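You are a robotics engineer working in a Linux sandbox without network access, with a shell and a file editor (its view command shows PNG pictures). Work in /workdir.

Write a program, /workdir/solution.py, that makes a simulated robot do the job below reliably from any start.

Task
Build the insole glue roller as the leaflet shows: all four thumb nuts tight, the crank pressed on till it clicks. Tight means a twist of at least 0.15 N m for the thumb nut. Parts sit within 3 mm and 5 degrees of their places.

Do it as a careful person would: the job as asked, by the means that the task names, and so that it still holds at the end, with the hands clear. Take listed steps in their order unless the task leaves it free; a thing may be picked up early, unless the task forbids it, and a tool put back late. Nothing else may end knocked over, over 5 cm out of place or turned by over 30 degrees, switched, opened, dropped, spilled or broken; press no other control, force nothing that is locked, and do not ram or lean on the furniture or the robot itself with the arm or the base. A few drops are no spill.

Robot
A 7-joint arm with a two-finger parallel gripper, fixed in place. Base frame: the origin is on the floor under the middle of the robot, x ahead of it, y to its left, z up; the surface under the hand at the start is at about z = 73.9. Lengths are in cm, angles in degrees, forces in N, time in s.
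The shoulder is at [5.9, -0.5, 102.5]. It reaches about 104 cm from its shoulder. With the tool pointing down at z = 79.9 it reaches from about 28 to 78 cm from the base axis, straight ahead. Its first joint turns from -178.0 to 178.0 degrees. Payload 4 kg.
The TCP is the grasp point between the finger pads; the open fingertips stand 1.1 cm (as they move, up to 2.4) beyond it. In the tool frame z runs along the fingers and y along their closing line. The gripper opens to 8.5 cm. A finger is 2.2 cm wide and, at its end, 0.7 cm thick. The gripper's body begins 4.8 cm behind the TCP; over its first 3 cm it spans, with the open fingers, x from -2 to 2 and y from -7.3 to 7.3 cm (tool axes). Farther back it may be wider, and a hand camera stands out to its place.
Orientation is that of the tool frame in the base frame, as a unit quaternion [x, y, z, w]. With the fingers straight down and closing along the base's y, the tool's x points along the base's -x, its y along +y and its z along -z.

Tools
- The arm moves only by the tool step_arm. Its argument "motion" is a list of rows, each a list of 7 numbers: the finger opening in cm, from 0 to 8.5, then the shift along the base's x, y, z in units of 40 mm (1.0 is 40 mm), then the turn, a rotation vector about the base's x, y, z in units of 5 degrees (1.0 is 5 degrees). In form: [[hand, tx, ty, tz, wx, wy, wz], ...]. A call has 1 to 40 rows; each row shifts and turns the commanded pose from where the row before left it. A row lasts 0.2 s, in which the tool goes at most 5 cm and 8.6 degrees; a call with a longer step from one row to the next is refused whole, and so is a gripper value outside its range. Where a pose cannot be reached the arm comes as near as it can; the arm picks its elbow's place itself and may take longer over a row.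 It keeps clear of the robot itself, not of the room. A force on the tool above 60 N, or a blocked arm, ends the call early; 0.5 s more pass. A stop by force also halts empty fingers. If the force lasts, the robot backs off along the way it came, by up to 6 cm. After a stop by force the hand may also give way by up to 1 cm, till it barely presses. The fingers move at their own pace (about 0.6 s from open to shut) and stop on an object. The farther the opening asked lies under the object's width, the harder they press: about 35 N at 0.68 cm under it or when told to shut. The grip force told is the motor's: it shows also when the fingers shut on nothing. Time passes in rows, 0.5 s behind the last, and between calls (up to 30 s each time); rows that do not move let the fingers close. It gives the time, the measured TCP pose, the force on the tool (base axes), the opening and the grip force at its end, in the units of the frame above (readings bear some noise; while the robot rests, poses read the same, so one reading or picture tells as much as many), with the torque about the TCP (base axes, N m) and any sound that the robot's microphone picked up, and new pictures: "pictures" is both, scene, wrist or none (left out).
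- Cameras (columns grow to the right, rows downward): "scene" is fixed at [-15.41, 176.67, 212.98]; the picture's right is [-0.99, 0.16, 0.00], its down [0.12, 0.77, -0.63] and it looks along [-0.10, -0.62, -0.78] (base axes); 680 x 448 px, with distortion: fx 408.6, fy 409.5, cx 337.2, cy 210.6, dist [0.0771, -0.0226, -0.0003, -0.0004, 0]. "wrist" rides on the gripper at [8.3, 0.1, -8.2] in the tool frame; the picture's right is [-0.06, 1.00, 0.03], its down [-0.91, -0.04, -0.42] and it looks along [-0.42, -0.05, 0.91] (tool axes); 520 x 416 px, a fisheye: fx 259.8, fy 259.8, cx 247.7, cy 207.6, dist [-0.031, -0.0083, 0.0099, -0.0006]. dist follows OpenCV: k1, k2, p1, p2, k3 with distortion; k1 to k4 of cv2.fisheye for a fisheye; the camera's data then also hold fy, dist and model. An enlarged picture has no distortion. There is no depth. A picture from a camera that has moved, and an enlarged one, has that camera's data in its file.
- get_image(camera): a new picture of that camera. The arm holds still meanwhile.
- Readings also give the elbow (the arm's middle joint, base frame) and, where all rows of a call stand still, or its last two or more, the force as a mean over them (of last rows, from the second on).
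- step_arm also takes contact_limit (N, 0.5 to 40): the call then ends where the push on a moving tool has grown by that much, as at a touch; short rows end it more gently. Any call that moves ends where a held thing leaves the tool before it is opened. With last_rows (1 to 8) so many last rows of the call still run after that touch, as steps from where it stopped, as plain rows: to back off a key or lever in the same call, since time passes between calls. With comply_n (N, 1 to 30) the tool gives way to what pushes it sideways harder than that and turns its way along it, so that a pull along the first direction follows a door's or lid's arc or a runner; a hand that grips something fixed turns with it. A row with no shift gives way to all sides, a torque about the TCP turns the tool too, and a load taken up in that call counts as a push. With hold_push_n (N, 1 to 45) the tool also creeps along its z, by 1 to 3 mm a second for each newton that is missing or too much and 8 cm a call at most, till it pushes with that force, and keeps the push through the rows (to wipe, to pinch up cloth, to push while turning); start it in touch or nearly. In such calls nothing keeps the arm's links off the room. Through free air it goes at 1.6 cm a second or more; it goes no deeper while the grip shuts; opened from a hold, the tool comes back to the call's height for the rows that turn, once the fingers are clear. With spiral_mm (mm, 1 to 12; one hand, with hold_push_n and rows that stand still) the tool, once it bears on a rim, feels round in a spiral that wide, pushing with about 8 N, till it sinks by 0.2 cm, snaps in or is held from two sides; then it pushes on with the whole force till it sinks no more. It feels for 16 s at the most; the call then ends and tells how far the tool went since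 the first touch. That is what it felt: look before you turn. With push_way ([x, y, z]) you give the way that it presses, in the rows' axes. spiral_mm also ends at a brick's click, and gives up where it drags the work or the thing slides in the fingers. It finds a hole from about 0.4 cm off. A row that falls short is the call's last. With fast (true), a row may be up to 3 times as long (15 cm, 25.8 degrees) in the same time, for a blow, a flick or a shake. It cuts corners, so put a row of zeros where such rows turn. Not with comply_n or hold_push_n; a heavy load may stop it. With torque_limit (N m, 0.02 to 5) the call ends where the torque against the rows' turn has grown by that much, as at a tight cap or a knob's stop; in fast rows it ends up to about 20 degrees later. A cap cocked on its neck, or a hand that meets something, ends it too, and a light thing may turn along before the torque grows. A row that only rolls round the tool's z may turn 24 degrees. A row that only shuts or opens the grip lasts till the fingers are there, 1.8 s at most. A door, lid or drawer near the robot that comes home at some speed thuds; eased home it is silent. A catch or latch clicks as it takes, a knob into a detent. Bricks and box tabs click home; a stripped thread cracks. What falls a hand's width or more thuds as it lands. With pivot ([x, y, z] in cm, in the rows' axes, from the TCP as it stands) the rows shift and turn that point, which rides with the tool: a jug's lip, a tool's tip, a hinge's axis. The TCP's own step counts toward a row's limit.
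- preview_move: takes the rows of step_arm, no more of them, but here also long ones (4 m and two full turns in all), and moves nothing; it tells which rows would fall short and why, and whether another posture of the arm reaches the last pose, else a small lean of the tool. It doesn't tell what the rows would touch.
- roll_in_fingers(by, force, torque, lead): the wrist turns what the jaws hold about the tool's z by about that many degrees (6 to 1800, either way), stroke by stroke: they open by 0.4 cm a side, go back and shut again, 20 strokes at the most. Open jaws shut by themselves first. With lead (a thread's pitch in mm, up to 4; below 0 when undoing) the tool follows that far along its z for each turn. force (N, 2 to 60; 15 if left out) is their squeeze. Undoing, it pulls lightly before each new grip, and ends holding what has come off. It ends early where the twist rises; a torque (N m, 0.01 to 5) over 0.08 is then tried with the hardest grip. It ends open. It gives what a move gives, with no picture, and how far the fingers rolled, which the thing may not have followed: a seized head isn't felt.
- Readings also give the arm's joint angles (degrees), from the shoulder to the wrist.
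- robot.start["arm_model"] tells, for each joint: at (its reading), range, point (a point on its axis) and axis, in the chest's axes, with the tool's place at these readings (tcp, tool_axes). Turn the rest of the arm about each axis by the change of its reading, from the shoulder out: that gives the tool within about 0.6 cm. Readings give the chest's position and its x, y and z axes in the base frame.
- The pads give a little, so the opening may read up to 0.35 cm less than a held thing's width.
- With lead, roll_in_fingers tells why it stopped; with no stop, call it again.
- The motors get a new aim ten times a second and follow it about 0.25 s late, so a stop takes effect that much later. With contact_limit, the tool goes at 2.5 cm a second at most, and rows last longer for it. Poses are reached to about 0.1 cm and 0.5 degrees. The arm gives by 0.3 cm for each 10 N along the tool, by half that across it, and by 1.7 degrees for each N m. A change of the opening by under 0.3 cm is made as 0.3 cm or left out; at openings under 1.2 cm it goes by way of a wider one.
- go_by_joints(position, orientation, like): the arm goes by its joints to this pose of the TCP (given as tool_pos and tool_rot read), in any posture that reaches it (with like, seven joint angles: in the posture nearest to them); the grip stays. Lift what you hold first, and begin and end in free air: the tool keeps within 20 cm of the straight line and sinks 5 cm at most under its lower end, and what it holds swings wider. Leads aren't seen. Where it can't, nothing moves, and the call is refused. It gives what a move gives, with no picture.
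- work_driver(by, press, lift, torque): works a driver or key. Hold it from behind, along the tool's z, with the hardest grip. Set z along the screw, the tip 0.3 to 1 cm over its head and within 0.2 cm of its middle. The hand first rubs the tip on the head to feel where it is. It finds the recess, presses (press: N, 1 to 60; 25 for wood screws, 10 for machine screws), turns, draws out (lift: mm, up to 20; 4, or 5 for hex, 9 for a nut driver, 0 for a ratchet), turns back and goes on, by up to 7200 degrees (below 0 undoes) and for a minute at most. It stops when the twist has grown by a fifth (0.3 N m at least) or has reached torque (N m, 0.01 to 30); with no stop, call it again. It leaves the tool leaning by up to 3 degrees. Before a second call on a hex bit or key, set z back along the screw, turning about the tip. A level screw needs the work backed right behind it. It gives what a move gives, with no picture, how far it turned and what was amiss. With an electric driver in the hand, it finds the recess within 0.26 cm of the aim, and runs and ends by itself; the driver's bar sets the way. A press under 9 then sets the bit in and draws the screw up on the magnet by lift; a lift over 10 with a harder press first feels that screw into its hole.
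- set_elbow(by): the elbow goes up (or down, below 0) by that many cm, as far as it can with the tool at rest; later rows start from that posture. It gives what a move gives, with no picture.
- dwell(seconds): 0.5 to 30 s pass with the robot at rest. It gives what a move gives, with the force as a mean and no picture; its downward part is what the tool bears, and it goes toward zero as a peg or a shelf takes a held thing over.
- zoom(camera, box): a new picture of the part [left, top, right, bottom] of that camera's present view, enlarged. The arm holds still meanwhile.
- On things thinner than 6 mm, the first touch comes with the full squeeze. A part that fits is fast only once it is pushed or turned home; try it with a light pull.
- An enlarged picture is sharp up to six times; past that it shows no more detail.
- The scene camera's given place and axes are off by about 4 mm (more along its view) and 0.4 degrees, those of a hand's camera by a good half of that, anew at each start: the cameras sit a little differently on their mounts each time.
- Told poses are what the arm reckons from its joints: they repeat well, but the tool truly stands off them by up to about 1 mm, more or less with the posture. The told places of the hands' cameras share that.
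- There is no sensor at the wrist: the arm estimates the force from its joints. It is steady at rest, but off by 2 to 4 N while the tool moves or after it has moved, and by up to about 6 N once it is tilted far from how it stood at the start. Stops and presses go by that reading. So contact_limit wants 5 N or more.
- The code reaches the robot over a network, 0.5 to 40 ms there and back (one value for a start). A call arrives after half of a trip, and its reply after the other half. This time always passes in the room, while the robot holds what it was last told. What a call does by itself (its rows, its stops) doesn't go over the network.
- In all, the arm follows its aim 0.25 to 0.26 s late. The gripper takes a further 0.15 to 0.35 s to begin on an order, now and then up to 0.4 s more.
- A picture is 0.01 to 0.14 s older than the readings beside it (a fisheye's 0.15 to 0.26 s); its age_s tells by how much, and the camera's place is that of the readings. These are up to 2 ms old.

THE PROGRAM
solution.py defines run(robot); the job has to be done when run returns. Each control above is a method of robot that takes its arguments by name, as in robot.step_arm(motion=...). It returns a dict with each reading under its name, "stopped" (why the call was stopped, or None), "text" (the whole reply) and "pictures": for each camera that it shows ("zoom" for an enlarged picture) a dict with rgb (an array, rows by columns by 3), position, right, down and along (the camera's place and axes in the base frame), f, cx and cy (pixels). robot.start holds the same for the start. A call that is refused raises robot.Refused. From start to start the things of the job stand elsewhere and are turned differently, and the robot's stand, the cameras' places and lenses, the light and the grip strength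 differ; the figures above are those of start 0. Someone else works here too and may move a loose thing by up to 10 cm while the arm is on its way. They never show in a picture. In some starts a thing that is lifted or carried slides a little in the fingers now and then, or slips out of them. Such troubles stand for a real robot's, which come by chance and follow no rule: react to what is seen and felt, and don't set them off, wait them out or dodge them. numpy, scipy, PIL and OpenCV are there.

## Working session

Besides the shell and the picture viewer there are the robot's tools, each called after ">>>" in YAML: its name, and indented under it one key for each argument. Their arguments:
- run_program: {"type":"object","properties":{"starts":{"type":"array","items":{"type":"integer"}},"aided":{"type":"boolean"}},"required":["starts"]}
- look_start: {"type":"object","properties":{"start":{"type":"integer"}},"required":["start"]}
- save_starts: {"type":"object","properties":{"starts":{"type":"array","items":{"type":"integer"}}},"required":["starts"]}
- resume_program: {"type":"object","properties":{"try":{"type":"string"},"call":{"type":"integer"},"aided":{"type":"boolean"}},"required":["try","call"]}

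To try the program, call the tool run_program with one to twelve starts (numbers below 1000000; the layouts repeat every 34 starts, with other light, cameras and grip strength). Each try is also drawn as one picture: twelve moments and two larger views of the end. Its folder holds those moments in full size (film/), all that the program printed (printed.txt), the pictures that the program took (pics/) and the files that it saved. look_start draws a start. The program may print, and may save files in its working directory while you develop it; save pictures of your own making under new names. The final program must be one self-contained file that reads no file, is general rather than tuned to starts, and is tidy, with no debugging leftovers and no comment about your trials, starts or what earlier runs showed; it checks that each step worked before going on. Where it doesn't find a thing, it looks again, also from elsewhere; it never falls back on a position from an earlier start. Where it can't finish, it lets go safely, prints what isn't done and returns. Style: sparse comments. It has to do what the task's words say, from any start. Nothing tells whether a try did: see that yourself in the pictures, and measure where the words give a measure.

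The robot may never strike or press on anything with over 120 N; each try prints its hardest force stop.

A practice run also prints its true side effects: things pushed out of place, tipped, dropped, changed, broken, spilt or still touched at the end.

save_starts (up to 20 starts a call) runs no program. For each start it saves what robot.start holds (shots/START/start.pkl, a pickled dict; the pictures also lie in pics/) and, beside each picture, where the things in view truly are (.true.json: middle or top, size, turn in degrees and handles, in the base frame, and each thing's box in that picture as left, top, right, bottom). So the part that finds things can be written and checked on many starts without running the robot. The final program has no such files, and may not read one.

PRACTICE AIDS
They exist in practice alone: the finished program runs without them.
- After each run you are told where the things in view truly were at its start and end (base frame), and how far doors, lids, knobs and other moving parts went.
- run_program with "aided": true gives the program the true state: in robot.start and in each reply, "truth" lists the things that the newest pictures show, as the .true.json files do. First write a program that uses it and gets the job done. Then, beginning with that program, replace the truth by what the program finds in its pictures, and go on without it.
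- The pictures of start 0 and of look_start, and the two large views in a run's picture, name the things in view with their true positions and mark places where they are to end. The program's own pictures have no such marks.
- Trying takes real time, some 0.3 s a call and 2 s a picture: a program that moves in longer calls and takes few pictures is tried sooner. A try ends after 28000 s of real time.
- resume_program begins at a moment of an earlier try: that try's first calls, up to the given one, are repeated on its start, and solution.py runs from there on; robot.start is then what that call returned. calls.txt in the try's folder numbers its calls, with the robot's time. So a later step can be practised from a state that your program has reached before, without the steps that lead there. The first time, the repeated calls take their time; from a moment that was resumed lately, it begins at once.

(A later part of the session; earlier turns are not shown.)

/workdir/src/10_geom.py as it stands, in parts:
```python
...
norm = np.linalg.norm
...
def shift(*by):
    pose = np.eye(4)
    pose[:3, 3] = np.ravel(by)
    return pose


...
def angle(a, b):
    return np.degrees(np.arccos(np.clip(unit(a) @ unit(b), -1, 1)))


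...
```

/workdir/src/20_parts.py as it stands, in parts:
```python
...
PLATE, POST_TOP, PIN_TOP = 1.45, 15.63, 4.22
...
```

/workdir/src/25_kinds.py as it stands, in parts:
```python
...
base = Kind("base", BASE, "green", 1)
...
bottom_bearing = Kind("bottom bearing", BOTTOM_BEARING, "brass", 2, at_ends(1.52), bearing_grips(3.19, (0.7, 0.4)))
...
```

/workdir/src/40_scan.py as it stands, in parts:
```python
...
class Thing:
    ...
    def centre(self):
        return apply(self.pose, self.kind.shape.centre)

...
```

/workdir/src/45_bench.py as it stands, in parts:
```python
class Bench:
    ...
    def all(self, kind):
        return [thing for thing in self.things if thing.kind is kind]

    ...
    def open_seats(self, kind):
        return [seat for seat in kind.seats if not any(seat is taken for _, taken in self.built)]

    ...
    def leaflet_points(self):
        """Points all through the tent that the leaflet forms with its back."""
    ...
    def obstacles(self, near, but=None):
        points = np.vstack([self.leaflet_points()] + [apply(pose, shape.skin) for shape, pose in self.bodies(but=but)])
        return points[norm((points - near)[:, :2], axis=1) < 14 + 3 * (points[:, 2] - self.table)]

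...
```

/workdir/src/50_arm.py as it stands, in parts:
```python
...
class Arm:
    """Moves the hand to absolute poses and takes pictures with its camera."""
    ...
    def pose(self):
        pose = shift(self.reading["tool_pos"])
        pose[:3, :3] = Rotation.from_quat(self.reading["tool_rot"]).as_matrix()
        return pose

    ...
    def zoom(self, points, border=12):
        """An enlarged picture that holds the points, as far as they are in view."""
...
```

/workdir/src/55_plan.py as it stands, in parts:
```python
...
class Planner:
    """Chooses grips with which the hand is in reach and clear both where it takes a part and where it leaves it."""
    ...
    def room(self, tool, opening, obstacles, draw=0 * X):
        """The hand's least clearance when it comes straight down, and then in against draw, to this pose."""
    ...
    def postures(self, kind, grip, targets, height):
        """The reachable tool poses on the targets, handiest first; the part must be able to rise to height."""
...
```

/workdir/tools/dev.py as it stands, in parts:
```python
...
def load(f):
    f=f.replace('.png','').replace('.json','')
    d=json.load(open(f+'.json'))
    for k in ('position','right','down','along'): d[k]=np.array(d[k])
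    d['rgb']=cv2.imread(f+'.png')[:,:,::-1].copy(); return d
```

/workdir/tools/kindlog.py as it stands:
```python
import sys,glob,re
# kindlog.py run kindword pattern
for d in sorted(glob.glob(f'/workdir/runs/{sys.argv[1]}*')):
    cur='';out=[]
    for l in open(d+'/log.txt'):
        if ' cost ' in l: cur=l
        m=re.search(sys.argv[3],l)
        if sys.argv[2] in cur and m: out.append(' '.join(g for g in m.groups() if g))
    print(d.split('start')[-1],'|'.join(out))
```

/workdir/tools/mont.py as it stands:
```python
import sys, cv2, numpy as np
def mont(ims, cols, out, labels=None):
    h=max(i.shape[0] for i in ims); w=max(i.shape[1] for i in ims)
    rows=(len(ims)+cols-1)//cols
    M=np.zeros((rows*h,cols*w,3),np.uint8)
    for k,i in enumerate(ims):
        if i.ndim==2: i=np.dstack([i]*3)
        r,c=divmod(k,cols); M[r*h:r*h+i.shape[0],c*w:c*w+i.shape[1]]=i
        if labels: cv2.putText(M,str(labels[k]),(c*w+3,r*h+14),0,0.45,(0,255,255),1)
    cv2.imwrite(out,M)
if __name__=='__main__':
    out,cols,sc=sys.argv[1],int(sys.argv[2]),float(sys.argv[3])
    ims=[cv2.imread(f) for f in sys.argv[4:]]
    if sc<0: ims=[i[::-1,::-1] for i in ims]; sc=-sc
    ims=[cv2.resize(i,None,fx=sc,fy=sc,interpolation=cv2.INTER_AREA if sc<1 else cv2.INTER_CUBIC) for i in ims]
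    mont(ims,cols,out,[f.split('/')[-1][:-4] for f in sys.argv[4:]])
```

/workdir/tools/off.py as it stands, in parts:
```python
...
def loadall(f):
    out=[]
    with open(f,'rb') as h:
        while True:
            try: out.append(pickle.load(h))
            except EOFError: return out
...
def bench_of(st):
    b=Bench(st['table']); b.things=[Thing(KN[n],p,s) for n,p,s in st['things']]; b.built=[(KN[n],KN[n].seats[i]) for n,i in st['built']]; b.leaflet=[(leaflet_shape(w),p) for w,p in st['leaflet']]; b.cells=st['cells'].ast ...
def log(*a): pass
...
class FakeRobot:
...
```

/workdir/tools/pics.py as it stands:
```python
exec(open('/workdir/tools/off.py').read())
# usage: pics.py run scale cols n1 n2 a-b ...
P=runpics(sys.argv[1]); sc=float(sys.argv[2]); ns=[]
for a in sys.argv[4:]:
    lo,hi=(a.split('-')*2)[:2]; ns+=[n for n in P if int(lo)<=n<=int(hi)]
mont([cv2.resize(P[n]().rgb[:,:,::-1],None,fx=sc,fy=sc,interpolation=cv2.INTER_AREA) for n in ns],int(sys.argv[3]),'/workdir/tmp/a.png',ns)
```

```bash
cd /workdir && sed -n '/^\[482/,/^\[604/p' runs/019_start23/log.txt | grep -v "settle\| base " | cut -c1-110; python tools/pics.py 019_start23 0.42 7 486-530 567-576 582-602
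```

```text
[482] TROUBLE stopped in row 5: the held thing left the tool; the commanded pose is now the measured one
[488]   identify [50.77 52.88] [('thumb nut', 0.91)]  0.44
[488] thumb nut RELAY cost 5.4 1.54 0.53 w 2.4 tilt 21.09 drop 0
[497]   inhand [0.02 0.07 0.17] [-0.16  1.09 -0.05] [0.94 0.91] 2.35 23.2
[499]   inhand [0.09 0.05 0.13] [-0.13  0.04 -0.04] [0.95 0.89] 2.35 23.6
[504] thumb nut direct cost 2.2 1.55 2.46 w 2.4 tilt 45.0 drop 0
[512]   inhand [-0.17 -0.04  0.29] [ 0.16  1.56 -0.02] [0.95 0.95] 2.33 23.1
[515]   inhand [ 0.14 -0.01 -0.12] [-0.01  0.02  0.  ] [0.84 0.78] 2.33 23.1
[515]   SLID [ 0.2   0.   -0.25] -0.0
[518]   left 1.89 want 0.75 entry 1.83 [-0.8 -1.6  2.5]
[523]   inhand [-0.06 -0.03  0.11] [-0.09  0.06  0.01] [0.84 0.79] 2.33 22.3
[526]   left 1.88 want 0.75 entry 1.83 [ 0.  -1.4  2.1]
[530]   inhand [-0.63 -0.12  1.1 ] [ 0.11  6.32 -0.01] [0.83 0.86] 2.33 23.3
[530]   SLID [-0.46 -0.    0.81] 6.29
[533]   left 1.65 want 0.75 entry 1.83 [-0.1 -2.3 -0.6]
[538]   inhand [-0.11  0.02  0.19] [ 0.04  0.29 -0.  ] [0.86 0.88] 2.33 22.7
[541]   left 1.65 want 0.75 entry 1.83 [-0.4 -1.3  3.2]
[546]   inhand [ 0.11  0.02 -0.07] [0.   2.86 0.  ] [0.85 0.8 ] 2.33 23.1
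[546]   SLID [ 0.16  0.   -0.2 ] 0.0
[549]   left 1.66 want 0.75 entry 1.83 [ 0.6 -3.2  1.7]
[554]   inhand [-0.34  0.02  0.44] [ 0.07  0.21 -0.01] [0.89 0.9 ] 2.33 22.6
[554]   SLID [-0.16 -0.    0.14] -0.0
[557]   left 1.7 want 0.75 entry 1.83 [-0.1 -2.2  0.5]
[558] TROUBLE the thumb nut does not go onto its seat
[562]   inhand [-0.05  0.02  0.13] [ 0.07  0.61 -0.01] [0.98 0.95] 2.33 23.4
[562]   SLID [ 0.07  0.   -0.09] 0.0
[567] thumb nut direct cost 2.2 1.58 2.5 w 2.4 tilt 45.0 drop 0
[576]   inhand [-0.17 -0.04  0.29] [-0.01  0.56 -0.  ] [0.98 0.96] 2.33 23.1
[577] TROUBLE stopped in row 7: the held thing left the tool; the commanded pose is now the measured one
[583]   identify [58.54 44.62] [('thumb nut', 0.96)]  0.33
[583] thumb nut direct cost 0.0 0.0 0.48 w 2.4 tilt 0.0 drop 0
[591]   inhand [-0.13  0.01  0.37] [-0.08 -1.46 -0.  ] [0.96 0.9 ] 2.45 27.1
[592] TROUBLE stopped in row 7: the held thing left the tool; the commanded pose is now the measured one
[598]   identify [57.97 44.31] [('thumb nut', 0.95)]  0.38
[598] thumb nut direct cost 0.0 0.01 0.48 w 2.4 tilt 0.0 drop 0
[606]   inhand [-0.03  0.01 -0.06] [ 0.04 -1.33 -0.  ] [1.03 0.96] 2.45 30.5
[609]   inhand [-0.06  0.02 -0.05] [-0.05 -1.47 -0.  ] [1.02 0.96] 2.45 30.4
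[611]   left 0.81 want 0.75 entry 1.83 [ 1.5 -2.4  2.7]
[614]   rolled 910.0 6 None 3.73
[615]   seen [-0.01 -0.    0.56  0.  ] [0.57 0.98]
[616]   rolled 900.0 6 None 3.52
[617]   seen [-0.01 -0.    0.26 -0.  ] [1.03 0.98]
[618]   rolled 335.0 4 the twist at the wrist rose to the torque asked for 3.52
[619]   seen [ 0.   -0.    0.14  0.  ] [1.03 0.98]
[622] SNAP 1862.0
[622] crank direct cost 0.17 0.46 1.29 w 2.2 tilt 10.0 drop 0
[631]   inhand [ 0.01 -0.01  0.  ] [-0.11  0.13  0.01] [0.84 0.78] 2.27 38.1
[636]   inhand [ 0.03  0.01 -0.04] [-0.13 -0.26 -0.02] [0.85 0.79] 2.27 38.6
[639]   in [ 0.04  0.02 -0.11 -0.52  0.07 -0.21] [ 2.6 -1.9 -3.4]
[639]   push -3.1 0.06 -28.83 
[640]   push -2.76 0.03 -28.65 
[641]   push -3.86 0.13 -28.6 
[642]   push -5.79 0.16 -28.48 snap
[647]   seen [-0.13 -0.07 -0.01  0.27] [0.93 0.88]
```

View /workdir/tmp/a.png

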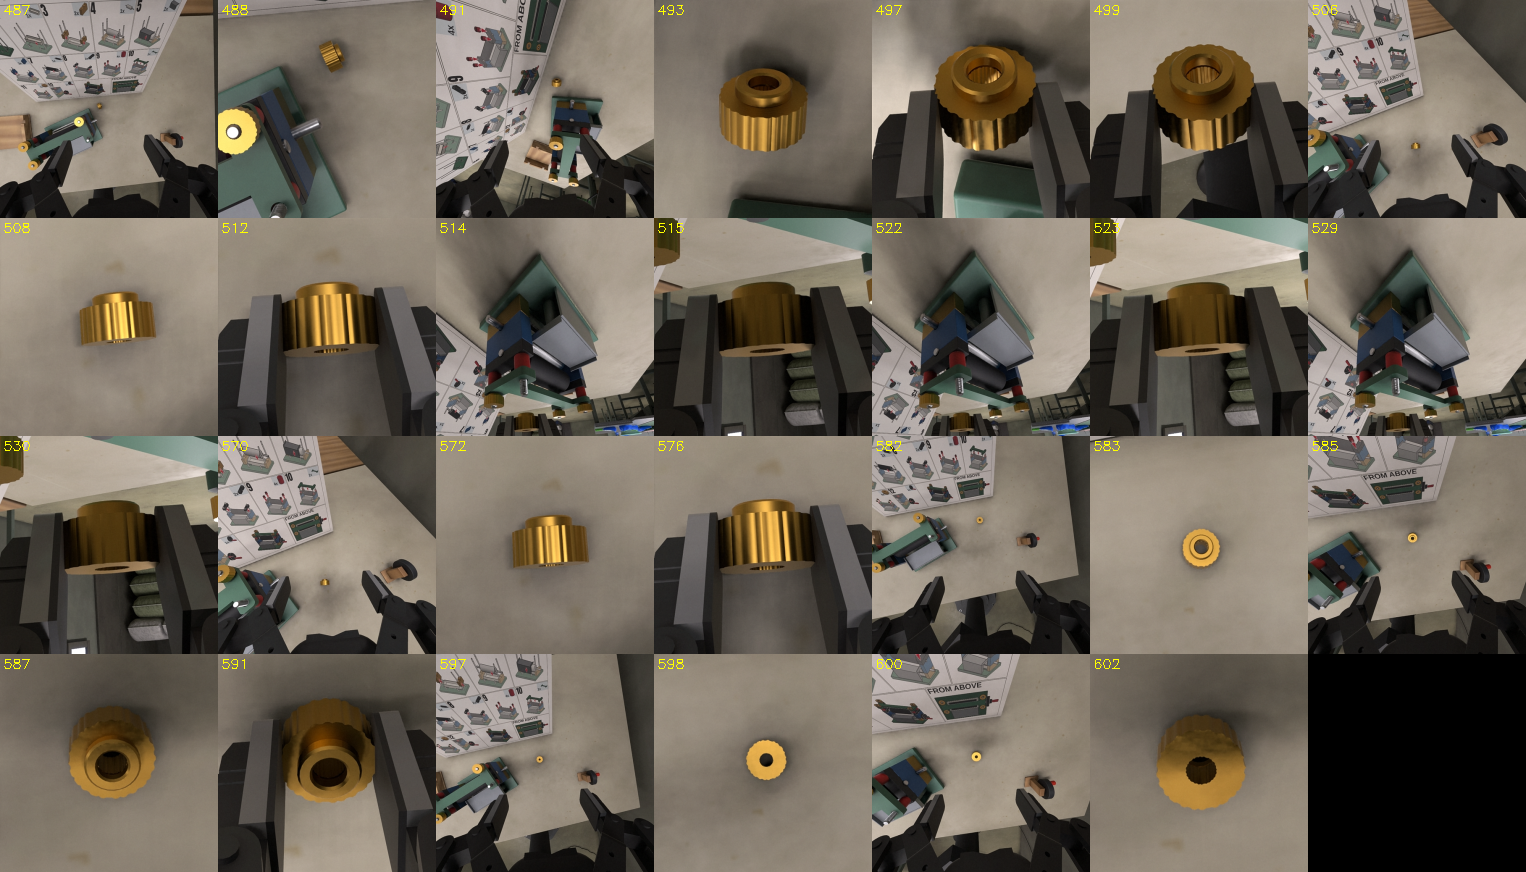

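```bash
cd /workdir && python - <<'E'
import os,glob,re
for s in (9,10,21,1):
    d=f'runs/019_start{s}'; t0=os.path.getmtime(d+'/start.pkl')
    sim={int(l.split()[0]):float(l.split()[1]) for l in open(d+'/calls.txt') if l[0].isdigit()}
    import pickle
    ms=[]
    with open(d+'/pics.pkl','rb') as h:
        try:
            while 1: ms.append(pickle.load(h)[0])
        except EOFError: pass
    fs=sorted(glob.glob(d+'/pics/*zoom.png'),key=lambda f:int(f.split('/')[-1].split('_')[0]))
    print(s,__import__('time').strftime('%H:%M',__import__('time').gmtime(t0)),len(fs),[(round(sim[m]),round(os.path.getmtime(f)-t0)) for f,m in list(zip(fs,ms))[::25]],round(os.path.getmtime(d+'/log.txt')-t0))
E
nproc; python - <<'E'
exec(open('/workdir/tools/off.py').read())
st=loadall('runs/019_start32/state.pkl')[-1]; b=bench_of(st); a=Arm(FakeRobot(32)); t=b.all(nut)[0]
print(t.centre,norm((t.centre-a.shoulder)[:2]),[(x.kind.name,x.centre[:2]) for x in b.things],norm(b.leaflet_points()-t.centre,axis=1).min())
st=loadall('runs/019_start21/state.pkl')[-1]; b=bench_of(st); a=Arm(FakeRobot(21)); pl=Planner(a,b); ob=b.obstacles(b.base.centre)
for g in sorted(bottom_bearing.grips,key=lambda g:g.cost):
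    tg=[(s,b.base.pose@s) for s in b.open_seats(bottom_bearing)]
    ps=pl.postures(bottom_bearing,g,tg,POST_TOP+.6)
    if ps and g.cost<3.3: print(round(g.cost,1),g.width,round(angle(ps[0][1][:3,2],-Z)),[round(float(pl.room(shift(d*Z)@ps[0][1],g.width+.5,ob)),2) for d in (0,.6,1.2,2)],end=' | ')
E
```

```text
9 20:28 165 [(6, -1799094512), (111, -1799094512), (273, -1799094512), (454, -1799094512), (606, -1799094512), (753, -1799094512), (1401, -1799094512)] 5392
10 20:28 159 [(6, -1799094496), (101, -1799094496), (254, -1799094496), (425, -1799094496), (585, -1799094496), (732, -1799094496), (1452, -1799094496)] 5098
21 20:28 278 [(8, -1799094496), (116, -1799094496), (321, -1799094496), (531, -1799094496), (745, -1799094496), (952, -1799094496), (1172, -1799094496), (1382, -1799094496), (1597, -1799094496), (1799, -1799094496), (2025, -1799094496), (2229, -1799094496)] 2330
1 20:28 123 [(7, -1799094512), (93, -1799094512), (272, -1799094512), (361, -1799094512), (438, -1799094512)] 458
2
[49.06 61.46 75.24] 75.04243513013286 [('base', array([41.35, 47.25])), ('cradle', array([29.89, 64.96])), ('crank', array([61.49,  5.38])), ('thumb nut', array([49.06, 61.46]))] 5.631294462410394
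0.5 1.78 15 [-2.0, -2.0, -1.98, -1.98] | 0.5 1.78 15 [-2.0, -2.0, -1.98, -1.98] | 0.5 1.78 15 [-2.0, -2.0, -1.98, -1.98] | 0.5 1.78 15 [-2.0, -2.0, -1.98, -1.98] | 0.7 1.78 15 [-1.99, -1.99, -1.96, -1.99] | 0.7 1.78 15 [-1.98, -2.0, -1.99, -1.97] | 0.7 1.78 15 [-1.99, -1.99, -1.96, -1.99] | 0.7 1.78 15 [-1.98, -2.0, -1.99, -1.97] | 1.0 1.78 30 [-1.14, -1.13, -1.09, -1.12] | 1.0 1.78 30 [-1.14, -1.13, -1.09, -1.12] | 1.0 1.78 30 [-1.14, -1.13, -1.09, -1.12] | 1.0 1.78 30 [-1.14, -1.13, -1.09, -1.12] | 1.2 1.78 30 [-1.17, -1.19, -1.19, -1.15] | 1.2 1.78 15 [-2.0, -2.0, -1.98, -1.98] | 1.2 1.78 15 [-2.0, -2.0, -1.98, -1.98] | 1.2 1.78 30 [-1.04, -1.03, -1.05, -1.07] | 1.2 1.78 30 [-1.17, -1.19, -1.19, -1.15] | 1.2 1.78 15 [-2.0, -2.0, -1.98, -1.98] | 1.2 1.78 15 [-2.0, -2.0, -1.98, -1.98] | 1.2 1.78 30 [-1.04, -1.03, -1.05, -1.07] | 1.4 1.78 15 [-1.99, -1.99, -1.96, -1.99] | 1.4 1.78 15 [-2.0, -2.0, -1.99, -1.97] | 1.4 1.78 15 [-1.99, -1.99, -1.96, -1.99] | 1.4 1.78 15 [-2.0, -2.0, -1.99, -1.97] | 1.5 1.78 45 [-0.28, -0.28, -0.28, -0.3] | 1.5 1.78 45 [-0.42, -0.28, -0.28, -0.3] | 1.5 1.78 45 [-0.28, -0.28, -0.28, -0.3] | 1.5 1.78 45 [-0.42, -0.28, -0.28, -0.3] | 1.7 1.78 45 [-0.35, -0.33, -0.28, -0.31] | 1.7 1.78 30 [-1.04, -1.0, -0.99, -1.03] | 1.7 1.78 30 [-1.04, -1.0, -0.99, -1.03] | 1.7 1.78 45 [-0.45, -0.28, -0.28, -0.28] | 1.7 1.78 45 [-0.35, -0.33, -0.28, -0.31] | 1.7 1.78 30 [-1.04, -1.0, -0.99, -1.03] | 1.7 1.78 30 [-1.04, -1.0, -0.99, -1.03] | 1.7 1.78 45 [-0.45, -0.28, -0.28, -0.28] | 1.9 1.78 30 [-1.04, -1.1, -1.09, -1.05] | 1.9 1.78 30 [-0.95, -0.9, -0.97, -0.95] | 1.9 1.78 30 [-1.04, -1.1, -1.09, -1.05] | 1.9 1.78 30 [-0.95, -0.9, -0.97, -0.95] | 2.0 1.78 60 [-0.11, 0.02, 0.36, 0.37] | 2.0 1.78 60 [-0.11, 0.02, 0.36, 0.37] | 2.0 1.78 60 [-0.11, 0.02, 0.36, 0.37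] | 2.0 1.78 60 [-0.11, 0.02, 0.36, 0.37] | 2.2 1.78 60 [-0.11, 0.12, 0.3, 0.31] | 2.2 1.78 45 [-0.28, -0.27, -0.28, -0.28] | 2.2 1.78 45 [-0.28, -0.27, -0.28, -0.28] | 2.2 1.78 60 [-0.11, -0.08, 0.41, 0.4] | 2.2 1.78 60 [-0.11, 0.12, 0.3, 0.31] | 2.2 1.78 45 [-0.28, -0.27, -0.28, -0.28] | 2.2 1.78 45 [-0.28, -0.27, -0.28, -0.28] | 2.2 1.78 60 [-0.11, -0.08, 0.41, 0.4] | 2.4 1.78 45 [-0.28, -0.28, -0.28, -0.28] | 2.4 1.78 45 [-0.25, -0.27, -0.27, -0.21] | 2.4 1.78 45 [-0.28, -0.28, -0.28, -0.28] | 2.4 1.78 45 [-0.25, -0.27, -0.27, -0.21] | 2.7 1.78 60 [-0.11, 0.02, 0.58, 0.61] | 2.7 1.78 60 [-0.11, 0.02, 0.58, 0.61] | 2.7 1.78 60 [-0.11, 0.02, 0.58, 0.61] | 2.7 1.78 60 [-0.11, 0.02, 0.58, 0.61] | 2.9 1.78 60 [-0.11, 0.12, 0.56, 0.57] | 2.9 1.78 60 [-0.11, -0.08, 0.48, 0.67] | 2.9 1.78 60 [-0.11, 0.12, 0.56, 0.57] | 2.9 1.78 60 [-0.11, -0.08, 0.48, 0.67] | 
```

```bash
cd /workdir
grep -h -o "out of reach.*\|would meet.*" runs/019_*/trace.txt | sed 's/[0-9.]\+/N/g' | cut -c1-200 | sort | uniq -c; grep -c "out of reach" runs/019_*/trace.txt | tr '\n' ' '; grep "out of reach" runs/019_start1/trace.txt | python -c "
import sys,re
for l in sys.stdin:
    p=re.findall(r'\[.*?\]',l); print(l.split()[0],p[0],p[3])" | head -20
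for k in trough "bottom b" ribbed feed "middle b" rubber cover sleeve bridge nut crank; do echo $k $(python tools/kindlog.py 019 "$k" 'seen \[.*\] \[(.*)\]' | python -c "
import sys
v=sorted(max(map(float,x.split())) for l in sys.stdin for x in l.split(' ',1)[1].split('|') if x.strip()); print(v[:3],v[len(v)//2])"); done
```

```text
      3 out of reach, approached as far as the arm can: row N (row N: joint N at its end (N is at the shoulder); short by N cm and N degrees)
runs/019_start1/trace.txt:3 runs/019_start10/trace.txt:0 runs/019_start21/trace.txt:0 runs/019_start23/trace.txt:0 runs/019_start27/trace.txt:0 runs/019_start30/trace.txt:0 runs/019_start32/trace.txt:0 runs/019_start9/trace.txt:0 299 [76.51, 17.15, 104.4] [175.5, -62.3, 94.4, 35.6, 75.6, 92.8, -18.0]
303 [76.51, 16.95, 104.98] [175.1, -61.1, 97.0, 35.7, 72.6, 91.7, -17.5]
305 [76.56, 16.85, 105.43] [175.7, -60.9, 97.2, 34.4, 72.7, 92.3, -17.3]
trough [0.84, 0.9, 0.94] 0.96
bottom b [0.97, 1.01, 1.01] 1.03
ribbed [0.75, 0.85, 0.86] 0.87
feed [1.02, 1.02, 1.02] 1.02
middle b [1.02, 1.02, 1.02] 1.03
rubber [0.87, 0.88, 0.9] 0.93
cover [1.02, 1.03, 1.03] 1.03
sleeve [0.88, 0.98, 0.98] 1.04
bridge [0.91, 0.92, 0.92] 0.92
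nut [0.94, 0.96, 0.96] 1.02
crank [0.9, 0.9, 0.92] 0.92
```

```bash
cd /workdir && wc -l src/*.py && cat src/10_geom.py src/20_parts.py
```

```text
  218 src/10_geom.py
   76 src/20_parts.py
  126 src/25_kinds.py
  223 src/30_vision.py
  142 src/40_scan.py
   75 src/45_bench.py
  210 src/50_arm.py
  119 src/55_plan.py
  132 src/60_eyes.py
  132 src/70_build.py
  153 src/80_main.py
 1606 total
"""Builds the insole glue roller. Lengths are in cm, angles in degrees, poses are 4 x 4 matrices."""
import itertools
from collections import namedtuple
from contextlib import suppress
from dataclasses import dataclass
from functools import cached_property, lru_cache

import cv2
import numpy as np
from scipy.spatial import cKDTree
from scipy.spatial.transform import Rotation

X, Y, Z = np.eye(3)
inv = np.linalg.inv
norm = np.linalg.norm
NO_POINTS = np.zeros((0, 3))


# ---------------------------------------------------------------- geometry

def shift(*by):
    pose = np.eye(4)
    pose[:3, 3] = np.ravel(by)
    return pose


def turn(vector, about=(0, 0, 0)):
    pose = np.eye(4)
    pose[:3, :3] = cv2.Rodrigues(np.radians(np.asarray(vector, float)))[0]
    pose[:3, 3] = about - pose[:3, :3] @ about
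    return pose


def apply(pose, points):
    return np.asarray(points, float) @ pose[:3, :3].T + pose[:3, 3]


def turn_between(a, b):
    return Rotation.from_matrix(b[:3, :3] @ a[:3, :3].T).as_rotvec(degrees=True)


def unit(v):
    return v / (norm(v, axis=-1, keepdims=True) + 1e-12)


def angle(a, b):
    return np.degrees(np.arccos(np.clip(unit(a) @ unit(b), -1, 1)))


def bearing(v):
    return np.degrees(np.arctan2(v[1], v[0]))


def heading(degrees):
    return np.array([np.cos(np.radians(degrees)), np.sin(np.radians(degrees)), 0])


def wrap(degrees):
    return (degrees + 180) % 360 - 180


def spaced(a, b, step):
    count = max(1, int(round(norm(np.subtract(b, a)) / step)))
    return a + np.multiply.outer((np.arange(count) + 0.5) / count, np.subtract(b, a))


def box(x, y, z):
    """Each extent is a half size or a (from, to) pair."""
    spans = np.array([sorted(s) if np.ndim(s) else (-s, s) for s in (x, y, z)], float)
    return spans[:, 0], spans[:, 1], -1


def rod(axis, centre, span, radius):
    spans = [(c - radius, c + radius) for c in centre]
    spans.insert(axis, span)
    return box(*spans)[:2] + (axis,)


def solid_distance(solid, points):
    low, high, axis = solid
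    offset = np.abs(points - (low + high) / 2)
    gap = offset - (high - low) / 2
    if axis >= 0:
        a, b = (axis + 1) % 3, (axis + 2) % 3
        gap = np.c_[gap[:, axis], np.hypot(offset[:, a], offset[:, b]) - (high[a] - low[a]) / 2]
    return norm(np.maximum(gap, 0), axis=1) + np.minimum(gap.max(1), 0)


class Shape:
    """A rigid body of boxes and rods, with the edges that a camera sees on it."""

    def __init__(self, solids, bores=(), lines=(), step=0.25):
        self.solids, self.bores, self.lines, self.step = list(solids), list(bores), lines, step
        self.low = np.min([s[0] for s in self.solids], 0)
        self.high = np.max([s[1] for s in self.solids], 0)
        self.centre = (self.low + self.high) / 2
        self.radius = norm(self.high - self.low) / 2

    def distance(self, points):
        return np.min([solid_distance(s, points) for s in self.solids], 0)

    def contains(self, points):
        inside = self.distance(points) < 0
        for bore in self.bores:
            inside &= solid_distance(bore, points) > 0
        return inside

    def rims(self, solid):
        """Points on a solid's edges, each with the normals of the two faces that meet there."""
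        low, high, axis = solid
        middle, half, axes = (low + high) / 2, (high - low) / 2, np.eye(3)
        for k in range(3) if axis < 0 else [axis]:
            a, b = axes[(k + 1) % 3], axes[(k + 2) % 3]
            if axis < 0:
                for i, j in itertools.product((-1, 1), repeat=2):
                    centre = middle + (i * a + j * b) * half
                    points = spaced(centre - axes[k] * half, centre + axes[k] * half, self.step)
                    yield points, a + 0 * points, b + 0 * points
            else:
                t = spaced(0, 2 * np.pi, min(0.4, 0.7 * self.step / (half @ a)))
                out = np.outer(np.cos(t), a) + np.outer(np.sin(t), b)
                for i in (-1, 1):
                    yield middle + (out + i * axes[k]) * half, out, axes[k] + 0 * out

    @cached_property
    def creases(self):
        points, u, v = map(np.vstack, zip(*(r for s in self.solids + self.bores for r in self.rims(s))))
        filled = sum(self.contains(points + 0.02 * (i * u + j * v)) for i in (-1, 1) for j in (-1, 1))
        found = [(points[filled % 2 == 1], np.cross(u, v)[filled % 2 == 1])]
        for a, b in self.lines:
            along = spaced(a, b, self.step)
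            found.append((along, unit(np.subtract(b, a)) + 0 * along))
        return tuple(map(np.vstack, zip(*found)))

    @cached_property
    def corners(self):
        found = []
        for solid in self.solids:
            if solid[2] < 0:
                found.append(np.array(list(itertools.product(*zip(*solid[:2])))))
            else:
                found.append(np.vstack([r[0] for r in self.rims(solid)]))
        return found

    @cached_property
    def hull(self):
        return np.vstack(self.corners)

    @cached_property
    def probes(self):
        """A few points spread through the body's bulk."""
        points = np.random.default_rng(0).uniform(self.low, self.high, (4000, 3))
        depth = self.distance(points)
        points, chosen = points[depth < max(-0.51, 0.7 * np.median(depth[depth < 0]))], [self.centre]
        for _ in range(24):
            chosen.append(points[np.min([norm(points - c, axis=1) for c in chosen], 0).argmax()])
        return np.array(chosen[1:])

    @cached_property
    def skin(self):
        found = []
        for low, high, axis in self.solids:
            step = np.clip((high - low).min() / 3, 0.45, 1.2)
            ticks = [np.linspace(-1, 1, int(size / step) + 2) for size in high - low]
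            grid = np.stack(np.meshgrid(*ticks), -1).reshape(-1, 3)
            grid = grid[np.abs(grid).max(1) > 0.999]
            if axis >= 0:
                across = [k for k in range(3) if k != axis]
                grid[:, across] = unit(grid[:, across]) * np.abs(grid[:, across]).max(1, keepdims=True)
            found.append((low + high) / 2 + grid * (high - low) / 2)
        return np.vstack(found)

    def hides(self, points, eye, grow=0.0):
        ray = eye - points + 1e-9
        hidden = np.zeros(len(points), bool)
        for low, high, axis in self.solids:
            a, b = (low - grow - points) / ray, (high + grow - points) / ray
            enter, leave = np.maximum(np.minimum(a, b).max(1), 0), np.minimum(np.maximum(a, b).min(1), 1)
            if axis >= 0 and (enter < leave).any():
                across = [k for k in range(3) if k != axis]
                o, d = (points - (low + high) / 2)[:, across], ray[:, across]
                dd = (d * d).sum(1)
                mid = -(o * d).sum(1) / dd
                radius = (high - low)[across[0]] / 2 + grow
                half = np.sqrt(np.maximum(mid ** 2 - ((o * o).sum(1) - radius ** 2) / dd, 0))
                enter, leave = np.maximum(enter, mid - half), np.minimum(leave, mid + half)
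            hidden |= enter < leave
        return hidden

    def edges(self, eye):
        """Points and directions of the creases and outlines seen from eye."""
        found = [self.creases]
        for low, high, axis in self.solids:
            if axis < 0:
                continue
            middle, half, along = (low + high) / 2, (high - low) / 2, np.eye(3)[axis]
            radius, toward = half[(axis + 1) % 3], (eye - middle) * (1 - along)
            cos = radius / (norm(toward) + 1e-9)
            for side in (-1, 1) if cos < 0.7 else ():
                out = cos * unit(toward) + side * np.sqrt(1 - cos ** 2) * np.cross(along, unit(toward))
                points = spaced(middle - along * half, middle + along * half, self.step) + radius * out
                found.append((points, along + 0 * points))
        points, directions = map(np.vstack, zip(*found))
        seen = ~self.hides(points, eye, -0.015) & (np.abs((directions * unit(eye - points)).sum(1)) < 0.985)
        return points[seen], directions[seen]


def clearance(points, bodies, enough=3.0):
    """The least distance from points to (shape, pose) bodies."""
    least = enough
    for shape, pose in bodies:
        local = (points - pose[:3, 3]) @ pose[:3, :3]
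        local = local[((local > shape.low - max(least, 0)) & (local < shape.high + max(least, 0))).all(1)]
        if len(local):
            least = min(least, shape.distance(local).min())
    return least


# ---------------------------------------------------------------- the kit and the hand

SIDES = (-1, 1)
PLATE, POST_TOP, PIN_TOP = 1.45, 15.63, 4.22
NUT_FREE, PITCH_MM, TIGHT = 0.75, 1.25, 0.15
ROLLER_PLAY = 0.12
POSTS = [(i * 7.8, j * 2.7) for i in SIDES for j in SIDES]
PINS = [(i * 4.5, -5.6) for i in SIDES]


def bearing_block(height, grooves):
    bores = [rod(2, (0, j * 2.7), (0, height), 0.47) for j in SIDES] + [rod(0, (0, z), 0.89, 0.56) for z in grooves]
    lines = [((-0.89, j * 0.56, z), (0.89, j * 0.56, z)) for j in SIDES for z in grooves]
    return Shape([box(0.89, 3.79, (0, height))], bores, lines)


def roller(shaft_end):
    return Shape([rod(0, (0, 0), 5.46, 2.19), rod(0, (0, 0), 6.7, 0.8), rod(0, (0, 0), (-8.8, shaft_end), 0.5)])


BASE = Shape([box(9.48, (-8.18, 5.28), (0.1, PLATE))]
             + [rod(2, p, (1, POST_TOP - 0.22), 0.395) for p in POSTS]
             + [rod(2, p, (POST_TOP - 0.04, POST_TOP), 0.3) for p in POSTS]
             + [rod(2, p, (1, PIN_TOP - 0.3), 0.4) for p in PINS]
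             + [rod(2, p, (PIN_TOP - 0.04, PIN_TOP), 0.25) for p in PINS]
             + [box((i * 6.2, i * 6.6), 3.42, (1, 1.75)) for i in SIDES]
             + [box((i * 3.5, i * 6.6), (j * 3.02, j * 3.42), (1, 1.75)) for i in SIDES for j in SIDES], step=0.35)
TROUGH = Shape([box(6.04, 2.9, (0, 2.16))], [box(5.77, 2.63, (0.25, 2.16))], step=0.35)
BOTTOM_BEARING = bearing_block(3.19, [3.19])
MIDDLE_BEARING = bearing_block(4.39, [0, 4.39])
COVER = bearing_block(1.57, [0])
RIBBED_ROLLER, RUBBER_ROLLER = roller(10.9), roller(8.8)
LONG_SHAFT = Shape([rod(0, (0, 0), (9.1, 10.9), 0.5)], step=0.1)
FEED_PLATE = Shape([box(5.82, (-2.63, -2.37), (0, 5.58)), box(6, (-2.37, 2.65), (5.03, 5.32))]
                   + [box((i * 5.82, i * 6), (-2.37, 2.65), (5.03, 6.05)) for i in SIDES]
                   + [rod(2, (i * 4.5, -0.42), (0, 5.2), 0.8) for i in SIDES], step=0.3)
SLEEVE = Shape([rod(2, (0, 0), (0, 1.93), 0.9)], [rod(2, (0, 0), (0, 1.93), 0.46)], step=0.2)
NUT = Shape([rod(2, (0, 0), (0.3, 1.48), 1.21), rod(2, (0, 0), (0, 1), 0.7)], [rod(2, (0, 0), (0, 1.48), 0.42)], step=0.2)
BRIDGE = Shape([box(8, 1.2, (0, 0.98))] + [box((i * 6.7, i * 8.9), 3.8, (0, 0.98)) for i in SIDES],
               [rod(2, p, (0, 0.98), 0.47) for p in POSTS], step=0.3)
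CRANK = Shape([rod(0, (0, 0), (0, 1.38), 2.77), rod(0, (0, 0), (1, 2.4), 1.1), rod(0, (0, -2), (1, 4.95), 0.6)])
STAND = Shape([box((-2, 2.2), 1.8, (0, 0.4)), box(0.56, 1.2, (0, 5.9))])
CRADLE = Shape([box(8.4, 6.5, (0, 0.42))] + [box((i * 7.22, i * 8.4), 6.5, (0, 3.25)) for i in SIDES], step=0.4)

DOWN = np.diag([1.0, -1, -1, 1])
OPEN = 8.5
TABLE_ABOUT = 73.9


def hand_pose(point, yaw, tilt=0.0):
    """Fingers down, the camera's side toward yaw; a tilt lifts that side."""
    return shift(point) @ turn(yaw * Z) @ turn(-tilt * Y) @ DOWN


def fingertip(opening):
    """How far the fingertips stand beyond the TCP; the fingers swing on links."""
    return np.sqrt(5.715 ** 2 - (opening / 2 - 0.6) ** 2) - 3.3


@lru_cache(128)
def gripper_shape(opening):
    tip, pad = fingertip(opening), opening / 2
    links = [(1.12, pad, pad + 0.72, tip - 3.8, tip), (0.75, pad + 0.3, pad + 1.35, tip - 4.2, tip - 0.6),
             (1.4, pad, pad + 3.1, tip - 5.7, tip - 4), (1.8, max(pad - 1.8, 0), 5 + pad / 2, tip - 7.2, tip - 5.7),
             (1.4, 4, 6.4 + pad / 5, -9.5, tip - 7.2)]
    solids = [box(x, (s * y0, s * y1), (z0, z1)) for x, y0, y1, z0, z1 in links for s in SIDES]
    return Shape(solids + [box(2, 4.3, (-10.2, -4.8))])


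@lru_cache(128)
def hand_shape(opening):
    wrist = [rod(2, (0, 0), (-20, -10.2), 3.8), rod(2, (0, 0), (-35, -20), 4.6), box((-5.3, -3.1), 1.7, (-12.1, -8.3))]
    cameras = [box((5.6, 9.8), 1.7, (-11.7, -8)), box((3, 7), 1, (-12.6, -9.8)), box((3.2, 7.5), 4.6, (-16.4, -13.9))]
    return Shape(gripper_shape(opening).solids + wrist + cameras)
```

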